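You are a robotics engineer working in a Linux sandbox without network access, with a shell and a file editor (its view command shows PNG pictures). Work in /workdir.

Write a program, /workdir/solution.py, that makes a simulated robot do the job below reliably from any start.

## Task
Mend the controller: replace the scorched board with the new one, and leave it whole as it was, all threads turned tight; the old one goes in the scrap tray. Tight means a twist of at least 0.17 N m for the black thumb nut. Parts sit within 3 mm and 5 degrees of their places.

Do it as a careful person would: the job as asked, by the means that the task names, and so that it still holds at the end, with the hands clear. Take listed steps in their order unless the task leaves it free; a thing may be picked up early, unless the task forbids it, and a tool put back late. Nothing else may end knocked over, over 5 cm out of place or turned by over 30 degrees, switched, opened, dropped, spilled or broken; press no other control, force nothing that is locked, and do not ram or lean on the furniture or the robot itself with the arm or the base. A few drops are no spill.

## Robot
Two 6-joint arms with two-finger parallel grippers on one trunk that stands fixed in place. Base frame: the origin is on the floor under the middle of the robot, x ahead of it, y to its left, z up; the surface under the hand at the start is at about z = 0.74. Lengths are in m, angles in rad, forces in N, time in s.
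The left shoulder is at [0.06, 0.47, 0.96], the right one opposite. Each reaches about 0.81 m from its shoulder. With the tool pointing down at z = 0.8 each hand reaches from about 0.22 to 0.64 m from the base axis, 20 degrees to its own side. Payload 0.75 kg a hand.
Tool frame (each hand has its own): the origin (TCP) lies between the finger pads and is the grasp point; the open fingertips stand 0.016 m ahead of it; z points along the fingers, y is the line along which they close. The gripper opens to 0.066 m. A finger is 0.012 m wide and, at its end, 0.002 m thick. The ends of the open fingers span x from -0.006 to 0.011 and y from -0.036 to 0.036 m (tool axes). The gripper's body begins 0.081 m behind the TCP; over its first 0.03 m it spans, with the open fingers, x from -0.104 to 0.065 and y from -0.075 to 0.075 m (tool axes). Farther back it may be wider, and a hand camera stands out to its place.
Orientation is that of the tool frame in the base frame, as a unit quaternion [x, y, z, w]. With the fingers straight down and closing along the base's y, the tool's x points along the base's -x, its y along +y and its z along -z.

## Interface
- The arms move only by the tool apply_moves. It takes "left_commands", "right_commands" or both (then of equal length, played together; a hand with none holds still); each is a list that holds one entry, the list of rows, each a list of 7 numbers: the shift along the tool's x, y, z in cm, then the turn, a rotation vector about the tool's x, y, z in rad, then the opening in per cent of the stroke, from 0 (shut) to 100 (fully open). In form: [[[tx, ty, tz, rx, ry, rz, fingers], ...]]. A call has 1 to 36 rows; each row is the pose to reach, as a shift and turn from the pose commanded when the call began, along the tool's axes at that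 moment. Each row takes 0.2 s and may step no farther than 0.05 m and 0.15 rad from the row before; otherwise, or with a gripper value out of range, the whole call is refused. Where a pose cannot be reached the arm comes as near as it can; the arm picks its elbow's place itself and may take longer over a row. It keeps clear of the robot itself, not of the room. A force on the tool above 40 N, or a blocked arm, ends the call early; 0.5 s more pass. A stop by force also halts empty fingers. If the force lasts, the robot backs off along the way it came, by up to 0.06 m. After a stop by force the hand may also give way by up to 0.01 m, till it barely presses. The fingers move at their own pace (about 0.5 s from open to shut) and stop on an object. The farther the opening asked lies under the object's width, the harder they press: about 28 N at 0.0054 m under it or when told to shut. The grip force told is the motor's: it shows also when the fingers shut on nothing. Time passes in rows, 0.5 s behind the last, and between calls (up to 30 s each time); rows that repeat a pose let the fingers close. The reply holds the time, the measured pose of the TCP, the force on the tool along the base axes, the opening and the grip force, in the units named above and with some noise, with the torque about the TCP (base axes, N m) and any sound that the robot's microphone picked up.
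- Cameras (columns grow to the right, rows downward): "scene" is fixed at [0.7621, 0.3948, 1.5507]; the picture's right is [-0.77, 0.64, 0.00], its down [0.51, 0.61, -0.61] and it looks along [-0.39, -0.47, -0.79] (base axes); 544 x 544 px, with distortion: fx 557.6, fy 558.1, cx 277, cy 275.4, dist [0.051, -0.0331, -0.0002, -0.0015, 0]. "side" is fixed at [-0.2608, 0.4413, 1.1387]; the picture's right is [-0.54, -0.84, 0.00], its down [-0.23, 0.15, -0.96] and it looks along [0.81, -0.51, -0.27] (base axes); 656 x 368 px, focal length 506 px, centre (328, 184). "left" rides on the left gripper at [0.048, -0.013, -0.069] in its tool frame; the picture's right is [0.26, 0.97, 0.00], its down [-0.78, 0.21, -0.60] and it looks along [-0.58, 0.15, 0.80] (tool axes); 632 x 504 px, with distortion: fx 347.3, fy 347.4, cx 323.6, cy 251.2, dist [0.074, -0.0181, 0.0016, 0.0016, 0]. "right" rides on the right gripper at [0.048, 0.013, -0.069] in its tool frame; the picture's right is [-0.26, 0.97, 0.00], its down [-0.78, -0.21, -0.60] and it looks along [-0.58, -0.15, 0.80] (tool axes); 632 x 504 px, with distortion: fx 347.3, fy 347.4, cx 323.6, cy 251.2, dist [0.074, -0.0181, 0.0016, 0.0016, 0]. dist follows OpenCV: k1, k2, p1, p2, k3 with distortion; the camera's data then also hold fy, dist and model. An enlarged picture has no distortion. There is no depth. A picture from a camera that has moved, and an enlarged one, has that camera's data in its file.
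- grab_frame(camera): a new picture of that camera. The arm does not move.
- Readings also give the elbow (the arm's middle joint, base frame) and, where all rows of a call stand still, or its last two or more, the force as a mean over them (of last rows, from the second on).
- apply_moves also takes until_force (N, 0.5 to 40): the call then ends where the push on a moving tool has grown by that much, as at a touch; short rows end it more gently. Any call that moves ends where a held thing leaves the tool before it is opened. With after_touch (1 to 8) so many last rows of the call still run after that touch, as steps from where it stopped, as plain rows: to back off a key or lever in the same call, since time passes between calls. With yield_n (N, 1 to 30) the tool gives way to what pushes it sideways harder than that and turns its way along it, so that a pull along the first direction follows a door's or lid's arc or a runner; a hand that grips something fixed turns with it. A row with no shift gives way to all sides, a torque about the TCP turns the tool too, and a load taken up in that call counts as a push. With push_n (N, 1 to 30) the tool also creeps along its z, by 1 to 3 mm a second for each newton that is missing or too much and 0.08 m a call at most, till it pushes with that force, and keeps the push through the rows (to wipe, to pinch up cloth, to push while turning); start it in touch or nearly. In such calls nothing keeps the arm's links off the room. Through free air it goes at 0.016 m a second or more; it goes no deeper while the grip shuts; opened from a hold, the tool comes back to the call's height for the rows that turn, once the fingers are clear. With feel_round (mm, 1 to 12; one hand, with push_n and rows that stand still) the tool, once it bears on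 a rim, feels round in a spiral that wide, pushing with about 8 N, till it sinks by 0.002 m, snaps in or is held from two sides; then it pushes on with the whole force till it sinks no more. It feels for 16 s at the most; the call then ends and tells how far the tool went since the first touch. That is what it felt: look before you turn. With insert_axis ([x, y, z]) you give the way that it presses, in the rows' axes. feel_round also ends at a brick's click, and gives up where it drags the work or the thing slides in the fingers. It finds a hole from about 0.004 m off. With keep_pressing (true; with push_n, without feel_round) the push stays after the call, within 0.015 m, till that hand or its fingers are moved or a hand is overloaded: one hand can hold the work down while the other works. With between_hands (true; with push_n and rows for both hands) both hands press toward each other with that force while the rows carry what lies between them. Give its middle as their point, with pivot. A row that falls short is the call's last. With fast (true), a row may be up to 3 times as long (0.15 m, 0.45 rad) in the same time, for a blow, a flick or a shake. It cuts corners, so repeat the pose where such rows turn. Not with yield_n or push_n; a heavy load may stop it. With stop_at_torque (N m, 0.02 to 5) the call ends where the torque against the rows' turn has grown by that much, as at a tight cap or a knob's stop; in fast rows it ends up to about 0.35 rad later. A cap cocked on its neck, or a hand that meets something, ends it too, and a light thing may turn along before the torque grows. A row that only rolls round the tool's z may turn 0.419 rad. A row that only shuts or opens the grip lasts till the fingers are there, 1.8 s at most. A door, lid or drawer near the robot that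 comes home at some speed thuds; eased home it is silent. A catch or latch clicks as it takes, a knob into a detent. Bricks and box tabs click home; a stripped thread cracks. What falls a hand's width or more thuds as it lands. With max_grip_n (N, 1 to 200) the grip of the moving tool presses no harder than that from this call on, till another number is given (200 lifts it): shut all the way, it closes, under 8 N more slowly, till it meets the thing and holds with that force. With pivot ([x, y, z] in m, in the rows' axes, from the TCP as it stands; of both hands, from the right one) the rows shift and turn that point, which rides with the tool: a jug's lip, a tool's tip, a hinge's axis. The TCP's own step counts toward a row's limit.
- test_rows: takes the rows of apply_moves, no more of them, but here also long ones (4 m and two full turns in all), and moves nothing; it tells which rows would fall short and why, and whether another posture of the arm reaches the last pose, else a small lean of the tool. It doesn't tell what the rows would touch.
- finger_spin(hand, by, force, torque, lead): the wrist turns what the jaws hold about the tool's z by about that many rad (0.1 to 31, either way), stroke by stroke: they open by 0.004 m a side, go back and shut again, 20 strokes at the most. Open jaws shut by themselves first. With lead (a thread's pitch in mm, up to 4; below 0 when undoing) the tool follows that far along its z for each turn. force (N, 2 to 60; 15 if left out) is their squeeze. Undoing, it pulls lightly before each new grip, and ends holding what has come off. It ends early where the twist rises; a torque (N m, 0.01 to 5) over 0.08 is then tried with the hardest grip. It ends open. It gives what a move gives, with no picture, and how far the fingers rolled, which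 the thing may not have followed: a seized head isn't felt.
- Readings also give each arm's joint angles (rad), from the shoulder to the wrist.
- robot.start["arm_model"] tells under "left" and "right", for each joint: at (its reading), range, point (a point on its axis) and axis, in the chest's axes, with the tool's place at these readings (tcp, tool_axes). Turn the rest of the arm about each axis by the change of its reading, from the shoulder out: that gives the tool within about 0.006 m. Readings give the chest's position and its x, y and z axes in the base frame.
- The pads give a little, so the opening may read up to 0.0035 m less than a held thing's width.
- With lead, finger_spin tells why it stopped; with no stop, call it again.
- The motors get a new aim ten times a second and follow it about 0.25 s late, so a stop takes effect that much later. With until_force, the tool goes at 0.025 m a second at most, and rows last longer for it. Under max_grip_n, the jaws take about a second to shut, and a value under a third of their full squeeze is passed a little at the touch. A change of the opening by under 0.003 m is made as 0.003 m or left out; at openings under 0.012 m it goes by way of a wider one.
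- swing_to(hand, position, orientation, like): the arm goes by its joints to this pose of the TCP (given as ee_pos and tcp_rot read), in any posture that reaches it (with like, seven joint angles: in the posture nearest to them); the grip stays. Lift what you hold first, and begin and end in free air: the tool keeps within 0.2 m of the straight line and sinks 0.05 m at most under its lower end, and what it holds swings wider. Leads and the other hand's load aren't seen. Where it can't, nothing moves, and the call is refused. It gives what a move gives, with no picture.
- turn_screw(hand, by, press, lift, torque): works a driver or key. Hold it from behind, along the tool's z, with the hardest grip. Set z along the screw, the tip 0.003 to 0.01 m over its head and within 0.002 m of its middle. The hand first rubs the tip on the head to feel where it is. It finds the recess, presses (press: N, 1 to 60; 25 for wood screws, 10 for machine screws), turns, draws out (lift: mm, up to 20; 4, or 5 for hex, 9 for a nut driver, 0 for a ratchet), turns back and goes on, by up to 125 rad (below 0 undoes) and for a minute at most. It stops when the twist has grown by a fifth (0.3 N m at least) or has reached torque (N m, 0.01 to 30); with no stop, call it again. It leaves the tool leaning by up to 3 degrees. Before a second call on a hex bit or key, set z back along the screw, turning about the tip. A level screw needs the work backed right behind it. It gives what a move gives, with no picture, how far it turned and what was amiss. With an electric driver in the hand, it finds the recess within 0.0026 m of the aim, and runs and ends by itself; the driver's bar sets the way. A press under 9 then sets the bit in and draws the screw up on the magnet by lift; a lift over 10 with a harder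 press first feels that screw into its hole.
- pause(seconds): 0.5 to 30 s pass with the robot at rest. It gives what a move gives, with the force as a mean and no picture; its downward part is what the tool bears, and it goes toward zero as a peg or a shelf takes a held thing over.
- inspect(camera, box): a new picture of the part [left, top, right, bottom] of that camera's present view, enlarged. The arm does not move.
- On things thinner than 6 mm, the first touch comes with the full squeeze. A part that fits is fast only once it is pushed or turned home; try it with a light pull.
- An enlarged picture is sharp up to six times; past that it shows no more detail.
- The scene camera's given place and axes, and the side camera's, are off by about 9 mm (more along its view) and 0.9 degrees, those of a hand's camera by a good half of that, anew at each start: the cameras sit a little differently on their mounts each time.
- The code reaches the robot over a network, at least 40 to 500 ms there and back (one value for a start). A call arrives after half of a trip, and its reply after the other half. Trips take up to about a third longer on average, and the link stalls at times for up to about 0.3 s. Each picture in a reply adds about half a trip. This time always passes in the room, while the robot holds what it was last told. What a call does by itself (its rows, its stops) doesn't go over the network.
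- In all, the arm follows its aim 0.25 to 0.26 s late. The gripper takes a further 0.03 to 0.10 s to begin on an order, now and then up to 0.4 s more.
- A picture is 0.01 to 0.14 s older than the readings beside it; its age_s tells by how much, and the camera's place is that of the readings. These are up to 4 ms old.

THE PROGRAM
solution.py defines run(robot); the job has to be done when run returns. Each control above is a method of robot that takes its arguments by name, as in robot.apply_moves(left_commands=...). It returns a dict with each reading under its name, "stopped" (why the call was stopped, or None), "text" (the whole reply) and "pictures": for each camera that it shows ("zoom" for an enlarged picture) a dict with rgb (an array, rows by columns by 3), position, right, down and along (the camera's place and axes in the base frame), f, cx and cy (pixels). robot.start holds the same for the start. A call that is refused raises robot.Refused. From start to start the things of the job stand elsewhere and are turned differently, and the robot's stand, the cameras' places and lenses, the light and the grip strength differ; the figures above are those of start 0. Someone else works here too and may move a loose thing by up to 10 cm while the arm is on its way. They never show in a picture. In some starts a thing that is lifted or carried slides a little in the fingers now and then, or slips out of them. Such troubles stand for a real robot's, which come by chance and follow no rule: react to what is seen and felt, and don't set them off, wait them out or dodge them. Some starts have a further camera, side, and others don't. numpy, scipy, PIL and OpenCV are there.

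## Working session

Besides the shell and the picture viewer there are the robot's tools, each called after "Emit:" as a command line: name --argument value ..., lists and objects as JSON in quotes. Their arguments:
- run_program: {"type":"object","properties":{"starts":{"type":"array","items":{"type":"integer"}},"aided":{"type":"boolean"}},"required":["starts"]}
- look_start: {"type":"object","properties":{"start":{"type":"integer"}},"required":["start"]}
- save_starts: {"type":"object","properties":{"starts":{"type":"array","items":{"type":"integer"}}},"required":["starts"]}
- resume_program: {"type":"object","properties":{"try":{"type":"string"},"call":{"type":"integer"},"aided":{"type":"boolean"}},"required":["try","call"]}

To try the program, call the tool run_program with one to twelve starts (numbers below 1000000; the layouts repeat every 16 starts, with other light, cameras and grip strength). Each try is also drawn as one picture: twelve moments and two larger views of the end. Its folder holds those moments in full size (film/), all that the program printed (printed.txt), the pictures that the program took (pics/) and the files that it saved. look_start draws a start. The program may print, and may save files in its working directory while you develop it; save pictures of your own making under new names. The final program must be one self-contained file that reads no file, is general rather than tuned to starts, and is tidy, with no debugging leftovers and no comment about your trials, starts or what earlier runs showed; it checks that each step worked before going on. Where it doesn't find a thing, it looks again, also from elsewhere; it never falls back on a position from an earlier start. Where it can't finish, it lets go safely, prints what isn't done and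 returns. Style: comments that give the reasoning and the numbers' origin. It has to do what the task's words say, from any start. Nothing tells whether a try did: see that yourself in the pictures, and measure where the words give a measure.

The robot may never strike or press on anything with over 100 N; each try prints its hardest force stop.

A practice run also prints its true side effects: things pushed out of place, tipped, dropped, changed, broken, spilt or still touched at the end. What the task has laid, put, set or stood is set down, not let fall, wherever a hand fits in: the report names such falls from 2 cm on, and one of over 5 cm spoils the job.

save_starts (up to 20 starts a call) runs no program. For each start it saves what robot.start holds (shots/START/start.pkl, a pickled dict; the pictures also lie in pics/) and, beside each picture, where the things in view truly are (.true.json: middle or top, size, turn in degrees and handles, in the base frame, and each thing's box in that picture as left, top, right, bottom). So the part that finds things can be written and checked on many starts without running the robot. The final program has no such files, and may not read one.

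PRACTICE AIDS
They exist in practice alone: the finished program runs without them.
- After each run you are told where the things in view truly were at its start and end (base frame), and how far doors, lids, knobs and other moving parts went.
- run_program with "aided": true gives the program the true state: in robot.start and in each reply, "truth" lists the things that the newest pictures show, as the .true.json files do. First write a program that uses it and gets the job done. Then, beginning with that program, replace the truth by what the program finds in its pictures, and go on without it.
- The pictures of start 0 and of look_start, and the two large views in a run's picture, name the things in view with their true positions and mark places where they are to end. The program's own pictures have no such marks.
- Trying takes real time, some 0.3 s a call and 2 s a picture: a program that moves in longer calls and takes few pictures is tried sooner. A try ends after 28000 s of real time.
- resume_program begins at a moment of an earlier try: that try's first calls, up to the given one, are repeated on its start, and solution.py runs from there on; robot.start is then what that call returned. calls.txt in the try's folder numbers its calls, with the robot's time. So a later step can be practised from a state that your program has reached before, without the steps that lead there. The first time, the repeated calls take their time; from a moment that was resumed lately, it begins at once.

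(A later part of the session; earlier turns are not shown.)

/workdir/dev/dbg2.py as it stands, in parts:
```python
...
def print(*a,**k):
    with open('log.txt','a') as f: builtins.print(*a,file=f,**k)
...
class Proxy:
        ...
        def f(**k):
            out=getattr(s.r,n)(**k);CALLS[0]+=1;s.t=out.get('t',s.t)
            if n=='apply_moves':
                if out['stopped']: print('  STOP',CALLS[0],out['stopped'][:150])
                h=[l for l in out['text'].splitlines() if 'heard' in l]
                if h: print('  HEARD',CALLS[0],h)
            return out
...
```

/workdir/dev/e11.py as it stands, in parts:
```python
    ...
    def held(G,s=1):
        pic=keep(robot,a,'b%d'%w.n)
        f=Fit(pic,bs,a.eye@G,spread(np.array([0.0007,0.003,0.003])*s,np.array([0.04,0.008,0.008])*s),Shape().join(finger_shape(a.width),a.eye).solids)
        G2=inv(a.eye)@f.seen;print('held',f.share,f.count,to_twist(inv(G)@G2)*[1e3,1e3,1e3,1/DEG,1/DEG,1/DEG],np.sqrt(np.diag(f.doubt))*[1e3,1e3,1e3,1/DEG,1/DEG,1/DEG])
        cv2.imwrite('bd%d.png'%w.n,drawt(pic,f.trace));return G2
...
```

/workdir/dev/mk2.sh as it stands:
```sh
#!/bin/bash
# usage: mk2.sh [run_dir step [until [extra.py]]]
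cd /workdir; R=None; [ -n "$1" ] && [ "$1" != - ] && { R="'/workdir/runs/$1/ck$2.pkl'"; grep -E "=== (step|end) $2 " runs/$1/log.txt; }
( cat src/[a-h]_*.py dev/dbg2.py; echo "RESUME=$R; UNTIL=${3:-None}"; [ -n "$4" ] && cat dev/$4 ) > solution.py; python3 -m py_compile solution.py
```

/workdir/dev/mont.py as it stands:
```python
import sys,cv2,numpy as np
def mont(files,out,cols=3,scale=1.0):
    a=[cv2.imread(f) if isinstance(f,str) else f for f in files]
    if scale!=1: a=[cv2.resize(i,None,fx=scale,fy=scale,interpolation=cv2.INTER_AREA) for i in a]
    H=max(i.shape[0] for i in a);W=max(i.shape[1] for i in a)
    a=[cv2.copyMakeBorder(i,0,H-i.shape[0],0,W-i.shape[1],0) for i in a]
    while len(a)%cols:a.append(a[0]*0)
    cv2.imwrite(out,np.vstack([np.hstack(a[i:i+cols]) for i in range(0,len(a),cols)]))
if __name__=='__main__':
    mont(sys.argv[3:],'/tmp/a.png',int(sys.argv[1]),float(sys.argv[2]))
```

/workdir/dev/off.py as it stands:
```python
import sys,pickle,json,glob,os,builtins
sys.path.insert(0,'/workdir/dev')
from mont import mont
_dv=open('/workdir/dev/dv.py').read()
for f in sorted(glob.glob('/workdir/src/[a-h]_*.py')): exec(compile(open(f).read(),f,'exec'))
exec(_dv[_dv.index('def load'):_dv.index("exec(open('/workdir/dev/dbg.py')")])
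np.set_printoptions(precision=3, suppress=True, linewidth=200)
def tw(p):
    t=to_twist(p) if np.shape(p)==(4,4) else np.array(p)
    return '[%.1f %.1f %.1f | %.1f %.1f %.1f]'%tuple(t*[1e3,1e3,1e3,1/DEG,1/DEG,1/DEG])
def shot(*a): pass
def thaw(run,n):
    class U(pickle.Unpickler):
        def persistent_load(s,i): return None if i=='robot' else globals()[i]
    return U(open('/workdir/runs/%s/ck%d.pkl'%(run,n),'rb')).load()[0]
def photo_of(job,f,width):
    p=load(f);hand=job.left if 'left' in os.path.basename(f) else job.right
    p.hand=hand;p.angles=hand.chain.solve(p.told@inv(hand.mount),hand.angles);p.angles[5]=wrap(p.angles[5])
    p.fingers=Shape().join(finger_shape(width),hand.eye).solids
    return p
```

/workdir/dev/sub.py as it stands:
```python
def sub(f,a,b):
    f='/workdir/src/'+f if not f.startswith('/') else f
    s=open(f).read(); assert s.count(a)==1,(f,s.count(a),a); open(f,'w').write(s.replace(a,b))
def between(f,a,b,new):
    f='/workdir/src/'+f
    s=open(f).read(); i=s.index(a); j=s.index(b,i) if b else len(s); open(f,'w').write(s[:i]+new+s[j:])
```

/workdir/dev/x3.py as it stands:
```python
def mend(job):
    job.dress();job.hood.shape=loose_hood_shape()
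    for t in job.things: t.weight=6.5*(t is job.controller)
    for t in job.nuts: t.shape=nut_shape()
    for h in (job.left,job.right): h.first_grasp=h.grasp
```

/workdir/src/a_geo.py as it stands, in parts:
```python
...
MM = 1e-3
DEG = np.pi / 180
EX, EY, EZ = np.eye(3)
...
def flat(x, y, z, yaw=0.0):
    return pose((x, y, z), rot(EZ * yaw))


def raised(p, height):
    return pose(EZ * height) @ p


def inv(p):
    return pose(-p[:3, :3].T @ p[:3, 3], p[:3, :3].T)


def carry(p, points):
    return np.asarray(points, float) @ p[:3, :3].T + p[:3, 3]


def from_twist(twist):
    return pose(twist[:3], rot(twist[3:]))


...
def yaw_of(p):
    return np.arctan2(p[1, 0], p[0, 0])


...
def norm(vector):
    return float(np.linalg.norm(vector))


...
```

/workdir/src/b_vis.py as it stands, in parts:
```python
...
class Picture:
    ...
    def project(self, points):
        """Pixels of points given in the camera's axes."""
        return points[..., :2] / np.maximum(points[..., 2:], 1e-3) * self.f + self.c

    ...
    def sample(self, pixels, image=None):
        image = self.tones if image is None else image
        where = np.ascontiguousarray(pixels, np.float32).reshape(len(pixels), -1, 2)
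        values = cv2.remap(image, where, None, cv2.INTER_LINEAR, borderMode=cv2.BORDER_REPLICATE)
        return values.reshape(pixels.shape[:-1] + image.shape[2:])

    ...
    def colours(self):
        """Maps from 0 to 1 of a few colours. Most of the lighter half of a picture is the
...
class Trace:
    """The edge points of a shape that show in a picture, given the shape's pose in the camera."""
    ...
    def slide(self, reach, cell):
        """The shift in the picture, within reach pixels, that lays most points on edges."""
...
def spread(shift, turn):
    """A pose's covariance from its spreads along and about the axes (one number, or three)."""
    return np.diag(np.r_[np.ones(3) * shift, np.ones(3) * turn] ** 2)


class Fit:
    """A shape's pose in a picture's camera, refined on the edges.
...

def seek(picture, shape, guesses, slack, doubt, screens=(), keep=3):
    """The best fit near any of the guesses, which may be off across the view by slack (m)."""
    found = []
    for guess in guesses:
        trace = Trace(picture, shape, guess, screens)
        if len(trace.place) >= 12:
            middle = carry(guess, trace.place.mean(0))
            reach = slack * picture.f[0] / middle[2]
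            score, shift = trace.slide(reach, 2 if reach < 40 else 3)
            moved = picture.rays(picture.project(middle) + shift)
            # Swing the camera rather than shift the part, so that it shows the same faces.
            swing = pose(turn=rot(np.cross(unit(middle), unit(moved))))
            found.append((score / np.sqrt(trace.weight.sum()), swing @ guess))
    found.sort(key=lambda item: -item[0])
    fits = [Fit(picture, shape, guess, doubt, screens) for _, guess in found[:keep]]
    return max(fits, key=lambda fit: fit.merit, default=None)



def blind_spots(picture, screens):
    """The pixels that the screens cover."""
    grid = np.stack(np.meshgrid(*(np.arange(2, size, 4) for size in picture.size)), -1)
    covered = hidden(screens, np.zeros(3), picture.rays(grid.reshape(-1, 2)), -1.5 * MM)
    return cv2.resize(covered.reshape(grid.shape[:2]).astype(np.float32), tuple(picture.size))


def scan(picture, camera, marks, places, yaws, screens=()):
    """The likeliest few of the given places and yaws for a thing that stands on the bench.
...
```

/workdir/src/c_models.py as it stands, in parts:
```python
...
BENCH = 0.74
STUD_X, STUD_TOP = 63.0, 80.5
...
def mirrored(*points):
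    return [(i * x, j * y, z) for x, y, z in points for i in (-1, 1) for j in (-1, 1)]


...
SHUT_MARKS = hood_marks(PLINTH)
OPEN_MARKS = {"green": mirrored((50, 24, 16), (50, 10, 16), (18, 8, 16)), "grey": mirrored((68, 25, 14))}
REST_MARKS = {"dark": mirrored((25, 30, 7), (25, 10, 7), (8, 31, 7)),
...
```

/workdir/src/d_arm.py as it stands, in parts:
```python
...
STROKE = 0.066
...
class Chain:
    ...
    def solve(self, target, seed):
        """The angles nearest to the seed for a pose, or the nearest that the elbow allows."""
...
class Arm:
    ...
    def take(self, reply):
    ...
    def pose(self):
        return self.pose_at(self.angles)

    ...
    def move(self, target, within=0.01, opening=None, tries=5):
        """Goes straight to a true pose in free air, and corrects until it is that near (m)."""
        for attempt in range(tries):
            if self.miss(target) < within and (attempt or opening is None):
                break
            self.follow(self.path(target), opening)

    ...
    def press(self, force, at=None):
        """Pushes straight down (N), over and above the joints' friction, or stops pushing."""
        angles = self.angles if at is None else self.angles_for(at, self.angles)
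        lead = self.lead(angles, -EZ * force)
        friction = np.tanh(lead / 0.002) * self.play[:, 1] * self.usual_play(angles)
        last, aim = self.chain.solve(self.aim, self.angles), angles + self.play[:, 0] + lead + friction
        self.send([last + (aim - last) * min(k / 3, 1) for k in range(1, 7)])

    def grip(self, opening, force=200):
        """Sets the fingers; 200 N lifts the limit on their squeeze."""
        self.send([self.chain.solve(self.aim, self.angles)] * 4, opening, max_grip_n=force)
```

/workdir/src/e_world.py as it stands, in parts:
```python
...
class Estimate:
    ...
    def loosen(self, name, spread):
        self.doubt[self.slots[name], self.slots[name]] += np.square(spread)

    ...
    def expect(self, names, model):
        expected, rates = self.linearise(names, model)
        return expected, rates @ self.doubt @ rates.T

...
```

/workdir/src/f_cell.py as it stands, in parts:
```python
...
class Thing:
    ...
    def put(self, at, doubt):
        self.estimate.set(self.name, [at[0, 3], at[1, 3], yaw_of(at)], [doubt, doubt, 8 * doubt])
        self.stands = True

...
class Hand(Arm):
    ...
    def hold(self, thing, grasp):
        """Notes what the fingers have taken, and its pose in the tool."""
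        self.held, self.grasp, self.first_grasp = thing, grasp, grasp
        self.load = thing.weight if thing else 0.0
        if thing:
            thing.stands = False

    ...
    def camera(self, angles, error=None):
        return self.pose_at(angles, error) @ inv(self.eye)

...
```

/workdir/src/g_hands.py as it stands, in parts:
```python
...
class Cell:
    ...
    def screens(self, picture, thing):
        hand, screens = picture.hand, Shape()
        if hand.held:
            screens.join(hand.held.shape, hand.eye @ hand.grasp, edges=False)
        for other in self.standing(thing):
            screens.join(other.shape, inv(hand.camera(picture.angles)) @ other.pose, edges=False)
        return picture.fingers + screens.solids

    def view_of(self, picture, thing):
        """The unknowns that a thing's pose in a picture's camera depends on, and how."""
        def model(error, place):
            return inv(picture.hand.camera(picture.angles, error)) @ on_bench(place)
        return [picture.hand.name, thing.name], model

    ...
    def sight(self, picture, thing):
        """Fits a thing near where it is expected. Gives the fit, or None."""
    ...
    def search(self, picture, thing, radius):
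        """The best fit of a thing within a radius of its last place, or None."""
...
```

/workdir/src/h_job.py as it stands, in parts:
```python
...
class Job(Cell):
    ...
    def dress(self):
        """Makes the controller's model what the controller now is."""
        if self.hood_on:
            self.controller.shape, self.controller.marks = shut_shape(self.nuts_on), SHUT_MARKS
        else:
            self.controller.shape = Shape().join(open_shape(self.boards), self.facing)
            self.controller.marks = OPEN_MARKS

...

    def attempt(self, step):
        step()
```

```bash
cd /workdir && cat > dev/m24.py <<'E'
exec(open('/workdir/dev/off.py').read())
job=thaw('025_start9',7);c=job.controller
p=photo_of(job,'runs/026_start9/pics/198_left.png',0.066);b=job.search(p,c,0.16);W=p.hand.camera(p.angles)@b.seen
p=photo_of(job,'runs/026_start9/pics/196_left.png',0.066);cam=p.hand.camera(p.angles);scr=job.screens(p,c)
g=inv(cam)@c.pose;f=seek(p,c.shape,[inv(cam)@W],0.01,spread(0.005,0.03),scr)
print(f.share,f.count,tw(inv(g)@f.seen),'dist ratio',norm(f.seen[:3,3])/norm(g[:3,3]))
guess,doubt=job.estimate.expect(*job.view_of(p,c));print(np.sqrt(np.diag(doubt)))
for far in np.arange(-0.15,0.16,0.025):
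    for turn in (0,):
        G=pose(g[:3,3]*far)@g@flat(0,0,0,turn);t=Trace(p,c.shape,G,scr);sc,sh=t.slide(60,3);x=seek(p,c.shape,[G],0.035,doubt+spread(0.005,0.01),scr)
        print('%.3f'%far,sc/np.sqrt(t.weight.sum()),sh,round(x.share,2),x.count,tw(inv(f.seen)@x.seen))
places=job.chart.places[::2,::2].reshape(-1,3);places=places[np.linalg.norm(places-c.pose[:3,3],axis=1)<0.16]
print([tw(inv(cam@f.seen)@x) for x in scan(p,cam,c.marks,places,yaw_of(c.pose)+np.arange(-90,90,10)*DEG,scr)])
for k,P in c.marks.items(): print(k,p.sample(p.project(carry(f.seen,np.array(P)*MM)),p.colours[k].astype(np.float32)).round(1))
E
python3 dev/m24.py
```

```text
0.7951003615509288 990 [14.7 22.6 6.5 | -0.8 -0.6 -1.0] dist ratio 1.0325136054130843
[0.005 0.011 0.002 0.007 0.009 0.019]
-0.150 3.434585997611401 [27 42] 0.18 251 [-23.6 -10.5 34.8 | 6.9 -1.4 4.6]
-0.125 3.4495228637473523 [24 42] 0.18 250 [-21.6 -9.9 31.6 | 7.6 -1.7 3.5]
-0.100 3.1383962128095555 [24 36] 0.15 214 [-2.8 -1.6 33.6 | 9.2 -7.0 2.5]
-0.075 4.027651124199123 [18 48] 0.24 303 [-10.3 -4.2 21.7 | 7.0 -3.7 2.0]
-0.050 4.652673046139204 [15 51] 0.23 321 [-6.0 -1.9 17.2 | 6.8 -4.2 1.7]
-0.025 4.925695807962106 [15 51] 0.22 291 [1.6 3.3 16.6 | 7.5 -4.7 0.8]
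-0.000 5.772667717478125 [ 9 60] 0.32 411 [2.4 4.0 9.2 | 6.3 -3.8 0.3]
0.025 7.158411884701104 [ 9 57] 0.38 482 [2.6 4.0 6.7 | 6.2 -4.1 0.2]
0.050 8.294126887899102 [ 9 51] 0.71 816 [0.2 0.8 0.4 | 1.3 -0.4 0.1]
0.075 8.920036330258387 [ 9 51] 0.7 794 [0.3 0.9 0.4 | 1.3 -0.4 0.1]
0.100 8.591884464544293 [12 54] 0.3 388 [5.2 8.9 -3.6 | 6.9 -2.7 1.0]
0.125 7.641230386833797 [12 54] 0.3 393 [8.3 12.0 -7.4 | 6.8 -3.5 1.3]
0.150 7.236885448385166 [ 6 51] 0.24 324 [11.9 11.8 -14.3 | 7.4 -3.9 1.3]
['[14.6 -1.6 -6.7 | 0.7 0.8 -19.0]', '[-9.6 20.8 -6.1 | 0.5 0.9 -48.9]', '[3.8 -4.7 -6.6 | 0.6 0.9 -39.0]', '[45.9 -27.8 -7.4 | 0.6 0.8 -29.0]']
green [1. 1. 1. 0. 1. 1. 0. 0. 1. 1. 1. 0.]
grey [1. 1. 1. 0.]
```

```bash
cd /workdir && python3 - <<'E'
exec(open('/workdir/dev/sub.py').read())
between('b_vis.py',"def seek(picture,","def blind_spots",'''def slid(picture, shape, guess, slack, doubt, screens):
    """A guess slid across the view, by slack (m) at most, to where its edges fit best, and a score."""
    trace = Trace(picture, shape, guess, screens)
    if len(trace.place) < 12:
        return -np.inf, guess
    middle = trace.place.mean(0)
    reach = slack * picture.f[0] / carry(guess, middle)[2]
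    score, shift = trace.slide(reach, 2 if reach < 40 else 3)
    # The covariance tells whether the part has more likely shifted or the camera swung.
    goal, twist = picture.project(carry(guess, middle)) + shift, np.zeros(6)
    for _ in range(2):
        spots = np.array([picture.project(carry(guess @ from_twist(twist + nudge), middle))
                          for nudge in np.vstack([np.zeros(6), 1e-5 * np.eye(6)])])
        rates = (spots[1:] - spots[0]).T / 1e-5
        twist = twist + doubt @ rates.T @ np.linalg.solve(rates @ doubt @ rates.T, goal - spots[0])
    return score / np.sqrt(trace.weight.sum()), guess @ from_twist(twist)


def seek(picture, shape, guesses, slack, doubt, screens=(), keep=3):
    """The best fit near any of the guesses, which may be off across the view by slack (m)."""
    found = [slid(picture, shape, guess, slack, doubt, screens) for guess in guesses]
    if slack > 0.01:
        # A part that has slid that far shows other faces, so the best few slide again.
        found.sort(key=lambda item: -item[0])
        found = [slid(picture, shape, guess, slack / 3, doubt, screens) for _, guess in found[:3 * keep]]
    found.sort(key=lambda item: -item[0])
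    return max((Fit(picture, shape, guess, doubt, screens) for _, guess in found[:keep]), key=lambda fit: fit.merit)


''')
sub('c_models.py','''OPEN_MARKS = {"green": mirrored((50, 24, 16), (50, 10, 16), (18, 8, 16)), "grey": mirrored((68, 25, 14))}''',
'''OPEN_MARKS = {"green": mirrored((50, 24, 16), (50, 10, 16), (18, 8, 16)), "grey": mirrored((68, 25, 14)),
              "yellow": mirrored((STUD_X - 1, 2, 40), (STUD_X + 1, 2, 60))}''')
E
cat > dev/m24.py <<'E'
exec(open('/workdir/dev/off.py').read())
import time
job=thaw('025_start9',7);job.dress();c=job.controller
for f in sorted(glob.glob('runs/025_start9/pics/*left.png'))[-1:]+sorted(glob.glob('runs/026_start9/pics/*left.png'))+sorted(glob.glob('runs/026_start9/pics/*right.png')):
    p=photo_of(job,f,0.066);t=time.time();a=job.sight(p,c);t1=time.time();b=job.search(p,c,0.16)
    print(f,[x and (round(x.share,2),x.count) for x in (a,b)],t1-t,time.time()-t1)
    places=job.chart.places[::2,::2].reshape(-1,3);places=places[np.linalg.norm(places-c.pose[:3,3],axis=1)<0.16];cam=p.hand.camera(p.angles)
    if a: print([tw(inv(cam@a.seen)@x) for x in scan(p,cam,c.marks,places,yaw_of(c.pose)+np.arange(-90,90,10)*DEG,job.screens(p,c))])
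E
python3 dev/m24.py
```

```text
runs/025_start9/pics/195_left.png [(0.85, 583), None] 0.8278687000274658 0.7466385364532471
['[29.1 6.8 -7.2 | 0.4 1.0 0.8]']
runs/026_start9/pics/196_left.png [(0.79, 982), (0.8, 991)] 1.213073968887329 2.4390063285827637
['[-3.4 -1.1 -6.5 | 0.6 0.7 1.1]', '[-19.9 35.3 -5.9 | 0.8 0.5 41.1]', '[-31.4 14.2 -6.0 | 0.4 0.8 -18.9]']
runs/026_start9/pics/198_left.png [(0.74, 925), (0.76, 952)] 1.1860156059265137 0.8925647735595703
['[6.4 3.1 -4.8 | 0.1 1.0 1.1]']
runs/026_start9/pics/192_right.png [(0.85, 979), (0.85, 981)] 0.21966338157653809 1.4029443264007568
['[-0.4 0.9 -0.2 | -0.0 0.0 -0.0]', '[5.5 -21.0 -0.2 | -0.0 0.0 20.0]']
runs/026_start9/pics/202_right.png [(0.74, 363), (0.75, 376)] 0.143507719039917 0.8629195690155029
['[-0.3 18.0 0.1 | -0.4 -0.0 -19.7]', '[-1.2 0.2 0.2 | -0.4 0.0 0.3]']
```

```bash
cd /workdir && cat >> dev/x3.py <<'E'
    job.estimate.loosen('left',np.r_[2*DEG,np.zeros(5),0.003,0.003,0.003])
E
dev/mk2.sh 025_start9 7 None x3.py
```

```text
=== step 7 pull the scorched board call 155 t 311.9 cpu 9
```

Emit:
resume_program --try "025_start9" --call 155

```text
start 9: the program ran to its end; ended at 329 s after 6 calls; force stops 0; side effects: none; picture: runs/027_start9/film.png
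truly, at the start (base frame, m): controller base middle [0.476, -0.145, 0.78], turned -61.0 degrees; fan hood middle [0.476, -0.145, 0.791], turned -61.0 degrees; board middle [0.347, -0.276, 0.773], turned -65.0 degrees; black thumb nut middle [0.446, -0.09, 0.821], turned -61.0 degrees; black thumb nut middle [0.507, -0.201, 0.821], turned -61.0 degrees; scrap top [0.445, 0.13, 0.744], turned -90.0 degrees; card rest middle [0.345, -0.273, 0.751], turned -65.0 degrees; scrap tray middle [0.445, 0.13, 0.754], turned -90.0 degrees; controller leaflet middle [0.71, -0.12, 0.873], turned -97.0 degrees
truly, at the end (base frame, m): controller base middle [0.388, -0.053, 0.78], turned -62.0 degrees; fan hood middle [0.468, -0.388, 0.777], turned -62.0 degrees; board middle [0.374, -0.026, 0.781], turned -62.0 degrees; board middle [0.389, -0.054, 0.781], turned -62.0 degrees; board middle [0.347, -0.276, 0.773], turned -65.0 degrees; black thumb nut middle [0.308, -0.146, 0.747], turned 153.0 degrees; black thumb nut middle [0.488, -0.178, 0.747], turned 64.0 degrees; scorched board middle [0.404, -0.082, 0.781], turned -62.0 degrees; scrap top [0.445, 0.13, 0.744], turned -90.0 degrees; card rest middle [0.345, -0.273, 0.751], turned -65.0 degrees; scrap tray middle [0.445, 0.13, 0.754], turned -90.0 degrees; controller leaflet middle [0.71, -0.12, 0.873], turned -97.0 degrees
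truly, parts that move: mailer right inner wall turns from 90 (shut) to 0 (open) degrees: 0 at the start, 0 to 0 on the way, 0 at the end
FAILED at step 7
```

```bash
cd /workdir; dev/lastlog 170
```

```text
runs/027_start9/
=== step 7 pull the scorched board call 155 t 0 cpu 0
  see l controller 0.80/992 [14.5 22.5 6.2 | -0.8 -0.6 -1.0] chi 29
  see r controller 0.77/354 [-10.9 -26.9 -0.4 | 0.6 -0.3 -0.2] chi 15
  stage 0.060 miss 30.9 [-30.7 -0.0 6.2 | 0.7 -1.0 -0.3]
ob.attempt(step)
                                                                       ~~~~~~~~~~~^^^^^^
  File "solution.py", line 1904, in attempt
    _attempt(job,step,*a,**k);job.step_no=n+1
    ~~~~~~~~^^^^^^^^^^^^^^^^^
  File "solution.py", line 1863, in attempt
    step()
    ~~~~^^
  File "solution.py", line 1682, in pull_board
    self.reach_for(holder, controller, [(0, hold)], 0.03 if at_post else STROKE,
    ~~~~~~~~~~~~~~^^^^^^^^^^^^^^^^^^^^^^^^^^^^^^^^^^^^^^^^^^^^^^^^^^^^^^^^^^^^^^
                   [(0.06, 0.006), (0.025, 0.002), (0, 0.001)])
                   ^^^^^^^^^^^^^^^^^^^^^^^^^^^^^^^^^^^^^^^^^^^^
  File "solution.py", line 1318, in reach_for
    self.close_in(hand, thing, goal, stages)
    ~~~~~~~~~~~~~^^^^^^^^^^^^^^^^^^^^^^^^^^^
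  File "solution.py", line 1307, in close_in
    raise Upset(f"the {thing.name} has moved")
<run_path>.Upset: the controller has moved
```

```bash
cd /workdir && python3 - <<'E'
exec(open('/workdir/dev/sub.py').read())
between('h_job.py',"    def attempt(self",None,'''    def recover(self):
        """After an upset: notes what has been lost, lets go of what is fixed, and backs off."""
        for hand in (self.right, self.left):
            hand.take(self.robot.pause(seconds=0.5))
            if hand.held and hand.width < 0.003:
                hand.held.put(hand.pose @ hand.grasp, 0.03)
                hand.hold(None, None)
            if not hand.held and hand.opening == 0:
                hand.press(0)
                hand.grip(min(hand.width + 0.014, STROKE))
            if hand.pose[2, 3] < BENCH + 0.14:
                hand.move(raised(hand.pose, 0.03) if hand.held else hand.pose @ pose(-EZ * 0.05))

    def attempt(self, step):
        for _ in range(4):
            try:
                return step()
            except Upset as upset:
                print(f"Trying again, since {upset}.")
                self.recover()
        step()
''')
E
dev/mk2.sh 025_start9 7 None x3.py
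```

```text
=== step 7 pull the scorched board call 155 t 311.9 cpu 9
```

Emit:
resume_program --try "025_start9" --call 155

```text
start 9: the program ran to its end; ended at 718 s after 246 calls; force stops 0; side effects: dr hood is still touched; picture: runs/028_start9/film.png
truly, at the start (base frame, m): controller base middle [0.476, -0.145, 0.78], turned -61.0 degrees; fan hood middle [0.476, -0.145, 0.791], turned -61.0 degrees; board middle [0.347, -0.276, 0.773], turned -65.0 degrees; black thumb nut middle [0.446, -0.09, 0.821], turned -61.0 degrees; black thumb nut middle [0.507, -0.201, 0.821], turned -61.0 degrees; scrap top [0.445, 0.13, 0.744], turned -90.0 degrees; card rest middle [0.345, -0.273, 0.751], turned -65.0 degrees; scrap tray middle [0.445, 0.13, 0.754], turned -90.0 degrees; controller leaflet middle [0.71, -0.12, 0.873], turned -97.0 degrees
truly, at the end (base frame, m): controller base middle [0.388, -0.053, 0.78], turned -62.0 degrees; fan hood middle [0.388, -0.053, 0.869], turned -62.0 degrees; board middle [0.374, -0.026, 0.781], turned -62.0 degrees; board middle [0.389, -0.054, 0.781], turned -62.0 degrees; board middle [0.404, -0.082, 0.781], turned -62.0 degrees; black thumb nut middle [0.308, -0.146, 0.747], turned 153.0 degrees; black thumb nut middle [0.488, -0.178, 0.747], turned 64.0 degrees; scorched board middle [0.445, 0.132, 0.75], turned 96.0 degrees; scrap top [0.445, 0.13, 0.744], turned -90.0 degrees; scrap tray middle [0.445, 0.13, 0.754], turned -90.0 degrees; card rest middle [0.344, -0.274, 0.751], turned -65.0 degrees; label middle [0.443, 0.5, 0.815], turned -90.0 degrees; label feeder middle [0.476, 0.5, 0.777], turned -90.0 degrees; controller leaflet middle [0.71, -0.12, 0.873], turned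 -97.0 degrees; mailer right inner wall middle [0.357, 0.653, 0.741], turned to 0.0 degrees (shut 90.0, open 0.0)
truly, parts that move: mailer right inner wall turns from 90 (shut) to 0 (open) degrees: 0 at the start, 0 to 0 on the way, 0 at the end
FAILED at step 10
```

```bash
cd /workdir; dev/lastlog 170
```

```text
runs/028_start9/
=== step 7 pull the scorched board call 155 t 0 cpu 0
  see l controller 0.80/1005 [14.9 22.4 6.4 | -0.9 -0.7 -1.0] chi 29
  see r controller 0.76/358 [-11.2 -26.6 -0.6 | 0.7 -0.3 -0.3] chi 16
  stage 0.060 miss 30.9 [-30.7 0.3 5.4 | 0.6 -0.9 -0.2]
Trying again, since the controller has moved.
  see l controller 0.85/1032 [-0.6 -0.2 -0.4 | -0.2 0.1 -0.1] chi 3
  see r controller 0.75/380 [0.8 -0.7 -0.9 | -0.0 -0.6 0.2] chi 4
  stage 0.060 miss 4.5 [2.2 2.6 4.7 | 0.3 -0.7 0.1]
  see r controller 0.75/399 [0.3 -0.2 -0.2 | 0.0 -0.4 0.3] chi 4
  stage 0.025 miss 1.3 [-0.1 0.6 1.9 | 0.1 -0.4 0.3]
  see r controller 0.76/382 [-0.1 -0.3 -0.0 | -0.2 -0.2 0.4] chi 5
  stage 0.000 miss 1.2 [0.4 1.1 0.7 | 0.1 -0.2 -0.1]
  clasp r 0.0075 30.2
  hold [ 2.5  0.1 10.8] [-0.8 0.7 0.5 | -0.0 -0.1 0.2]
  see l controller 0.80/438 [-0.1 -0.7 -0.3 | -0.1 -0.0 -0.3] chi 0
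  stage 0.040 miss 1.1 [-0.9 -0.5 0.8 | -0.3 0.0 -0.1]
  see l controller 0.80/427 [0.4 -0.2 0.4 | -0.1 -0.1 -0.0] chi 1
  stage 0.018 miss 1.5 [-0.8 -1.3 -0.1 | -0.2 -0.1 -0.2]
  see l controller 0.76/382 [0.2 -0.2 0.2 | -0.1 -0.0 -0.1] chi 1
  stage 0.000 miss 0.5 [-0.2 0.4 -0.4 | 0.2 0.0 0.1]
  clasp l 0.045 18.0
  HEARD 188 ['heard: pop']
  pull 0.008 [0.3 -0.2 4.5 | 0.0 -0.1 -0.0] [ 3.  -4.4 -3.4] 0.045 heard: pop | [ 1.5  0.5 11. ] [-1.3 0.6 0.5 | -0.1 -0.1 0.2]
  pull 0.016 [-0.1 0.0 12.8 | -0.0 0.2 -0.0] [ 0.5 -0.8 -3.5] 0.045 heard: pop | [ 1.4  0.1 10.3] [-1.3 0.6 0.5 | -0.1 -0.2 0.2]
  pull 0.026 [0.0 0.6 21.9 | 0.2 0.1 0.0] [-0.2  0.7 -3.2] 0.045 heard: pop | [ 0.9 -0.2 10.6] [-1.2 0.7 0.4 | -0.1 -0.1 0.2]
  pull 0.036 [0.1 1.1 32.2 | 0.2 0.0 0.1] [ 0.4 -0.7 -3.1] 0.045 heard: pop | [ 0.8  0.7 10.5] [-1.2 0.7 0.4 | -0.1 -0.1 0.2]
  grasp scorched board 0.87/152 [0.7 0.0 0.6 | -0.3 -0.4 -0.1] w 0.045
  see l controller 0.88/195 [-0.3 0.2 -0.3 | 0.0 0.1 0.0] chi 0
=== step 8 lay it in the scrap tray call 199 t 399.1 cpu 8
  see l scrap tray 1.00/76 [5.8 -13.2 -1.9 | -0.1 0.4 -1.6] chi 7
  grasp scorched board 0.82/140 [0.7 0.0 0.5 | -0.2 -0.4 -0.1] w 0.045
  touch 0.004 [-0.6 0.9 -1.5 | 0.4 0.1 0.1] [ 1.4 -2.2  0.6]
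  touch 0.008 [-0.8 0.8 -4.0 | 0.4 0.3 0.2] [ 1.3  0.1 -0.1]
  see l scrap tray 0.87/89 [0.1 -1.5 -0.9 | -0.6 0.3 0.1] chi 0
=== step 9 fit the new board call 213 t 430.9 cpu 9
  see r card rest 0.82/254 [1.0 2.7 -0.7 | 0.2 -0.0 -1.0] chi 4
facing 208.58202950379973 49.437375745526836
  see r card rest 0.85/183 [-0.0 0.3 -0.1 | -0.0 -0.1 -0.3] chi 1
  stage 0.045 miss 0.5 [-0.3 -0.3 -0.3 | -0.2 -0.0 -0.1]
  see r card rest 0.83/186 [0.5 0.4 0.2 | 0.1 -0.1 -0.2] chi 2
  stage 0.022 miss 1.1 [-1.1 -0.1 0.3 | 0.0 0.1 -0.0]
  see r card rest 0.82/170 [0.3 0.1 -0.2 | 0.1 -0.1 -0.1] chi 1
  stage 0.000 miss 0.5 [-0.1 0.3 -0.7 | -0.0 0.0 -0.0]
  clasp r 0.0111 30.1
  grasp new board 0.80/106 [0.1 -0.3 0.8 | -1.4 0.0 -0.0] w 0.0111
  see r card rest 0.75/52 [0.3 -1.4 0.3 | -0.4 -0.0 0.1] chi 5
  grasp new board 0.78/105 [0.1 -0.3 0.8 | -1.2 0.1 0.0] w 0.0111
  see r controller 0.81/652 [-2.1 -2.6 -0.1 | -0.3 0.2 0.3] chi 3
  stage 0.080 miss 2.5 [-1.5 1.9 1.0 | 0.8 -0.3 0.3]
  grasp new board 0.80/109 [0.1 -0.3 0.8 | -1.0 0.0 0.0] w 0.0111
  see r controller 0.83/599 [0.1 0.1 0.2 | -0.0 0.1 0.0] chi 0
  stage 0.040 miss 0.7 [0.4 -0.4 -0.6 | -0.1 0.4 -0.1]
  grasp new board 0.78/112 [0.3 -0.2 0.5 | -0.7 0.6 0.1] w 0.0111
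  see r controller 0.79/509 [-0.2 0.1 -0.0 | -0.0 0.1 0.0] chi 1
  stage 0.029 miss 0.9 [0.7 -0.6 0.5 | 0.4 -0.2 0.0]
  grasp new board 0.81/114 [0.1 -0.2 0.8 | -0.5 0.1 -0.0] w 0.0111
  see r controller 0.82/538 [0.3 -0.0 -0.2 | -0.1 0.0 0.1] chi 1
  stage 0.029 miss 0.6 [0.1 -0.6 0.4 | -0.1 0.5 -0.1]
  grasp new board 0.79/104 [0.1 -0.2 0.8 | -0.4 0.1 -0.0] w 0.0111
  see r controller 0.81/531 [-0.1 -0.1 0.1 | -0.0 0.1 0.0] chi 0
  stage 0.029 miss 0.5 [-0.1 -0.4 -0.4 | 0.1 0.1 0.1]
  in [0.3 0.4 23.4 | 0.0 -0.1 -0.1] [1.7 2.6 7.1]
Trying again, since the new board didn't enter its guides.
  grasp new board 0.79/100 [0.1 -0.1 0.8 | -0.3 0.1 0.0] w 0.0111
  see r controller 0.81/664 [-0.2 0.3 -0.2 | -0.0 -0.0 0.0] chi 1
  stage 0.080 miss 1.1 [0.7 0.4 -1.4 | 0.1 0.1 0.1]
  grasp new board 0.81/105 [0.1 -0.1 0.8 | -0.2 0.1 0.0] w 0.0111
  see r controller 0.82/607 [-0.1 0.2 0.2 | 0.1 0.1 -0.0] chi 0
  stage 0.040 miss 1.1 [-0.2 -0.5 1.6 | -0.0 0.2 -0.1]
  grasp new board 0.83/110 [0.1 -0.1 0.8 | -0.3 0.1 -0.0] w 0.0111
  see r controller 0.82/537 [0.1 -0.3 -0.1 | -0.1 0.0 0.0] chi 1
  stage 0.029 miss 0.6 [-0.1 -0.6 0.4 | -0.3 -0.1 0.1]
  grasp new board 0.83/111 [0.3 -0.1 0.6 | -0.3 0.5 0.0] w 0.0111
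  see r controller 0.79/541 [0.0 -0.1 0.1 | 0.0 0.0 0.0] chi 0
  stage 0.029 miss 0.5 [0.4 0.2 -0.1 | 0.3 -0.4 0.1]
  in [0.9 0.5 24.6 | -0.0 -0.1 0.1] [-3.2 -4.7  4.2]
Trying again, since the new board didn't enter its guides.
  grasp new board 0.80/104 [0.1 -0.1 0.8 | -0.1 0.1 0.0] w 0.0111
  see r controller 0.80/647 [0.1 0.3 0.1 | -0.0 -0.1 -0.0] chi 1
  stage 0.080 miss 0.8 [-0.2 0.0 -1.3 | -0.2 0.7 -0.0]
  grasp new board 0.83/109 [0.1 -0.1 0.8 | -0.1 0.0 -0.1] w 0.0111
  see r controller 0.80/592 [0.1 0.2 -0.2 | 0.0 0.0 -0.0] chi 0
  stage 0.040 miss 0.7 [-0.2 -0.6 0.5 | -0.1 0.1 -0.0]
  grasp new board 0.81/108 [0.1 -0.1 0.8 | 0.0 0.1 -0.0] w 0.0111
  see r controller 0.81/546 [0.0 -0.2 0.2 | -0.1 0.0 0.0] chi 1
  stage 0.029 miss 0.6 [-0.4 -0.5 -0.3 | 0.0 0.1 0.0]
  grasp new board 0.80/107 [0.1 -0.1 0.8 | 0.0 0.1 -0.0] w 0.0111
  see r controller 0.80/543 [-0.1 -0.1 -0.1 | -0.1 0.0 0.0] chi 0
  stage 0.029 miss 0.4 [-0.2 -0.4 0.3 | -0.1 -0.1 -0.0]
  in [0.4 0.3 23.5 | 0.2 -0.1 0.0] [-0.9 -0.7  4.8]
Trying again, since the new board didn't enter its guides.
  grasp new board 0.83/105 [0.1 -0.1 0.8 | 0.0 0.1 0.0] w 0.0111
  see r controller 0.83/669 [-0.1 0.1 -0.1 | 0.0 -0.0 0.0] chi 0
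  stage 0.080 miss 3.8 [1.1 -0.8 -6.0 | 0.2 -0.1 -0.1]
  grasp new board 0.85/109 [0.1 -0.1 0.8 | 0.0 0.0 -0.0] w 0.0111
  see r controller 0.80/588 [0.0 0.0 0.2 | -0.0 0.1 -0.0] chi 0
  stage 0.040 miss 1.0 [-1.0 -0.3 0.0 | 0.0 0.1 0.2]
  grasp new board 0.83/112 [0.1 -0.1 0.8 | -0.1 0.1 -0.1] w 0.0111
  see r controller 0.81/545 [0.1 -0.0 -0.2 | -0.0 0.0 0.0] chi 0
  stage 0.029 miss 0.6 [-0.1 -0.6 -0.1 | -0.3 -0.1 0.1]
  grasp new board 0.80/109 [0.1 -0.1 0.8 | -0.0 0.1 -0.0] w 0.0111
  see r controller 0.81/551 [-0.0 -0.0 0.0 | -0.0 0.0 0.0] chi 0
  stage 0.029 miss 0.7 [-0.1 -0.7 -0.2 | -0.1 0.1 -0.1]
  grasp new board 0.85/114 [0.1 -0.1 0.7 | -0.3 0.3 -0.1] w 0.0111
  see r controller 0.80/538 [-0.1 -0.0 0.1 | -0.0 0.1 0.0] chi 0
  stage 0.029 miss 1.2 [0.5 -0.3 1.7 | -0.1 -0.5 -0.0]
  grasp new board 0.86/112 [0.0 -0.1 0.9 | 0.1 0.0 -0.0] w 0.0111
  see r controller 0.79/540 [0.0 -0.0 0.1 | -0.0 0.0 0.0] chi 0
  stage 0.029 miss 0.2 [0.1 -0.2 -0.1 | 0.2 0.3 0.1]
  in [-0.1 -0.6 18.7 | -0.2 0.0 -0.1] [-1.4 -2.1 -0.8]
  in [0.2 -0.2 0.9 | -0.1 -0.1 -0.1] [1.  0.7 3.4]
  push 10 [0.3 -0.3 0.6 | -0.0 -0.1 -0.1] [ 2.   2.1 14.4] 
  HEARD 332 ['heard: snap']
  push 16 [0.1 -0.5 -0.7 | 0.1 0.0 -0.2] [ 0.4  0.4 17.8] heard: snap
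  see r controller 0.82/746 [0.1 -0.1 0.2 | -0.0 0.0 -0.1] chi 0
=== step 10 put the hood on call 336 t 614.7 cpu 17
  see r hood 0.85/198 [0.8 -0.3 -0.1 | 0.2 -0.0 -0.3] chi 1
  stage 0.070 miss 4.4 [1.0 -2.8 -5.4 | -0.6 0.7 -0.1]
  see r hood 0.80/169 [0.1 0.2 -0.4 | 0.1 -0.1 -0.0] chi 1
  stage 0.022 miss 0.9 [-0.1 -0.7 0.9 | 0.1 -0.0 -0.2]
  see r hood 0.74/136 [0.1 -0.1 -0.2 | 0.1 -0.1 -0.1] chi 0
  stage 0.000 miss 1.0 [0.5 -0.8 0.7 | -0.2 -0.0 0.0]
  clasp r 0.0396 30.3
  grasp hood 0.65/120 [0.2 -0.0 -0.5 | 0.2 -0.5 -0.0] w 0.0396
  grasp hood 0.64/117 [0.1 -0.0 -0.5 | 0.2 0.2 0.0] w 0.0396
  see r controller 0.93/66 [-0.6 -0.3 -0.8 | -0.1 0.1 -0.2] chi 0
  stage 0.088 miss 5.1 [-3.3 2.3 5.3 | 1.3 -0.4 0.3]
  grasp hood 0.66/121 [0.1 0.0 -0.4 | 0.2 -0.1 0.1] w 0.0396
  MISS r controller 0.58/20
Trying again, since the controller isn't where it was.
  grasp hood 0.67/121 [0.0 -0.0 -0.4 | 0.2 0.2 0.0] w 0.0396
  see r controller 0.91/80 [0.0 -0.2 -1.2 | -0.5 0.0 -0.1] chi 2
  stage 0.088 miss 0.8 [-0.0 -0.5 1.1 | 0.2 -0.3 -0.0]
  grasp hood 0.65/118 [0.0 -0.0 -0.4 | 0.2 0.1 0.0] w 0.0396
  MISS r controller 0.60/19
Trying again, since the controller isn't where it was.
  grasp hood 0.65/119 [0.0 -0.0 -0.4 | 0.2 0.2 0.0] w 0.0396
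  see r controller 0.93/79 [-0.4 -0.1 0.8 | -0.2 0.1 -0.2] chi 1
  stage 0.088 miss 1.6 [-0.2 -1.2 1.6 | 0.1 -0.2 -0.1]
  grasp hood 0.64/114 [0.0 -0.0 -0.4 | 0.2 0.1 0.0] w 0.0396
  MISS r controller 0.70/17
Trying again, since the controller isn't where it was.
  grasp hood 0.66/124 [-0.0 -0.0 -0.4 | 0.2 0.2 0.0] w 0.0396
  see r controller 0.93/87 [-0.1 0.4 0.3 | -0.1 0.0 -0.1] chi 0
  stage 0.088 miss 1.2 [-0.9 -0.6 -0.3 | -0.2 -0.1 -0.0]
  grasp hood 0.66/118 [-0.0 -0.0 -0.4 | 0.2 0.1 0.1] w 0.0396
  MISS r controller 0.61/19
Trying again, since the controller isn't where it was.
  grasp hood 0.67/126 [-0.0 -0.0 -0.4 | 0.2 0.2 0.0] w 0.0396
  see r controller 0.91/89 [0.0 -0.3 0.7 | -0.2 0.1 -0.0] chi 0
  stage 0.088 miss 2.8 [0.3 -2.5 -1.9 | -0.2 0.0 -0.1]
  grasp hood 0.65/117 [-0.0 0.0 -0.4 | 0.3 0.1 0.1] w 0.0396
  MISS r controller 0.69/18
Traceback (most recent call last):
  File "solution.py", line 1929, in run
    for name,step in job.steps()[job.__dict__.get('step_no',0):UNTIL]: job.attempt(step)
                                                                       ~~~~~~~~~~~^^^^^^
  File "solution.py", line 1923, in attempt
    _attempt(job,step,*a,**k);job.step_no=n+1
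    ~~~~~~~~^^^^^^^^^^^^^^^^^
  File "solution.py", line 1882, in attempt
    step()
    ~~~~^^
  File "solution.py", line 1787, in fit_hood
    self.close_in(hand, controller, HOOD_SEAT, [(over, 0.001)])
    ~~~~~~~~~~~~~^^^^^^^^^^^^^^^^^^^^^^^^^^^^^^^^^^^^^^^^^^^^^^
  File "solution.py", line 1303, in close_in
    fit = self.track(hand, thing)
  File "solution.py", line 1289, in track
    raise Upset(f"the {thing.name} isn't where it was")
<run_path>.Upset: the controller isn't where it was
```

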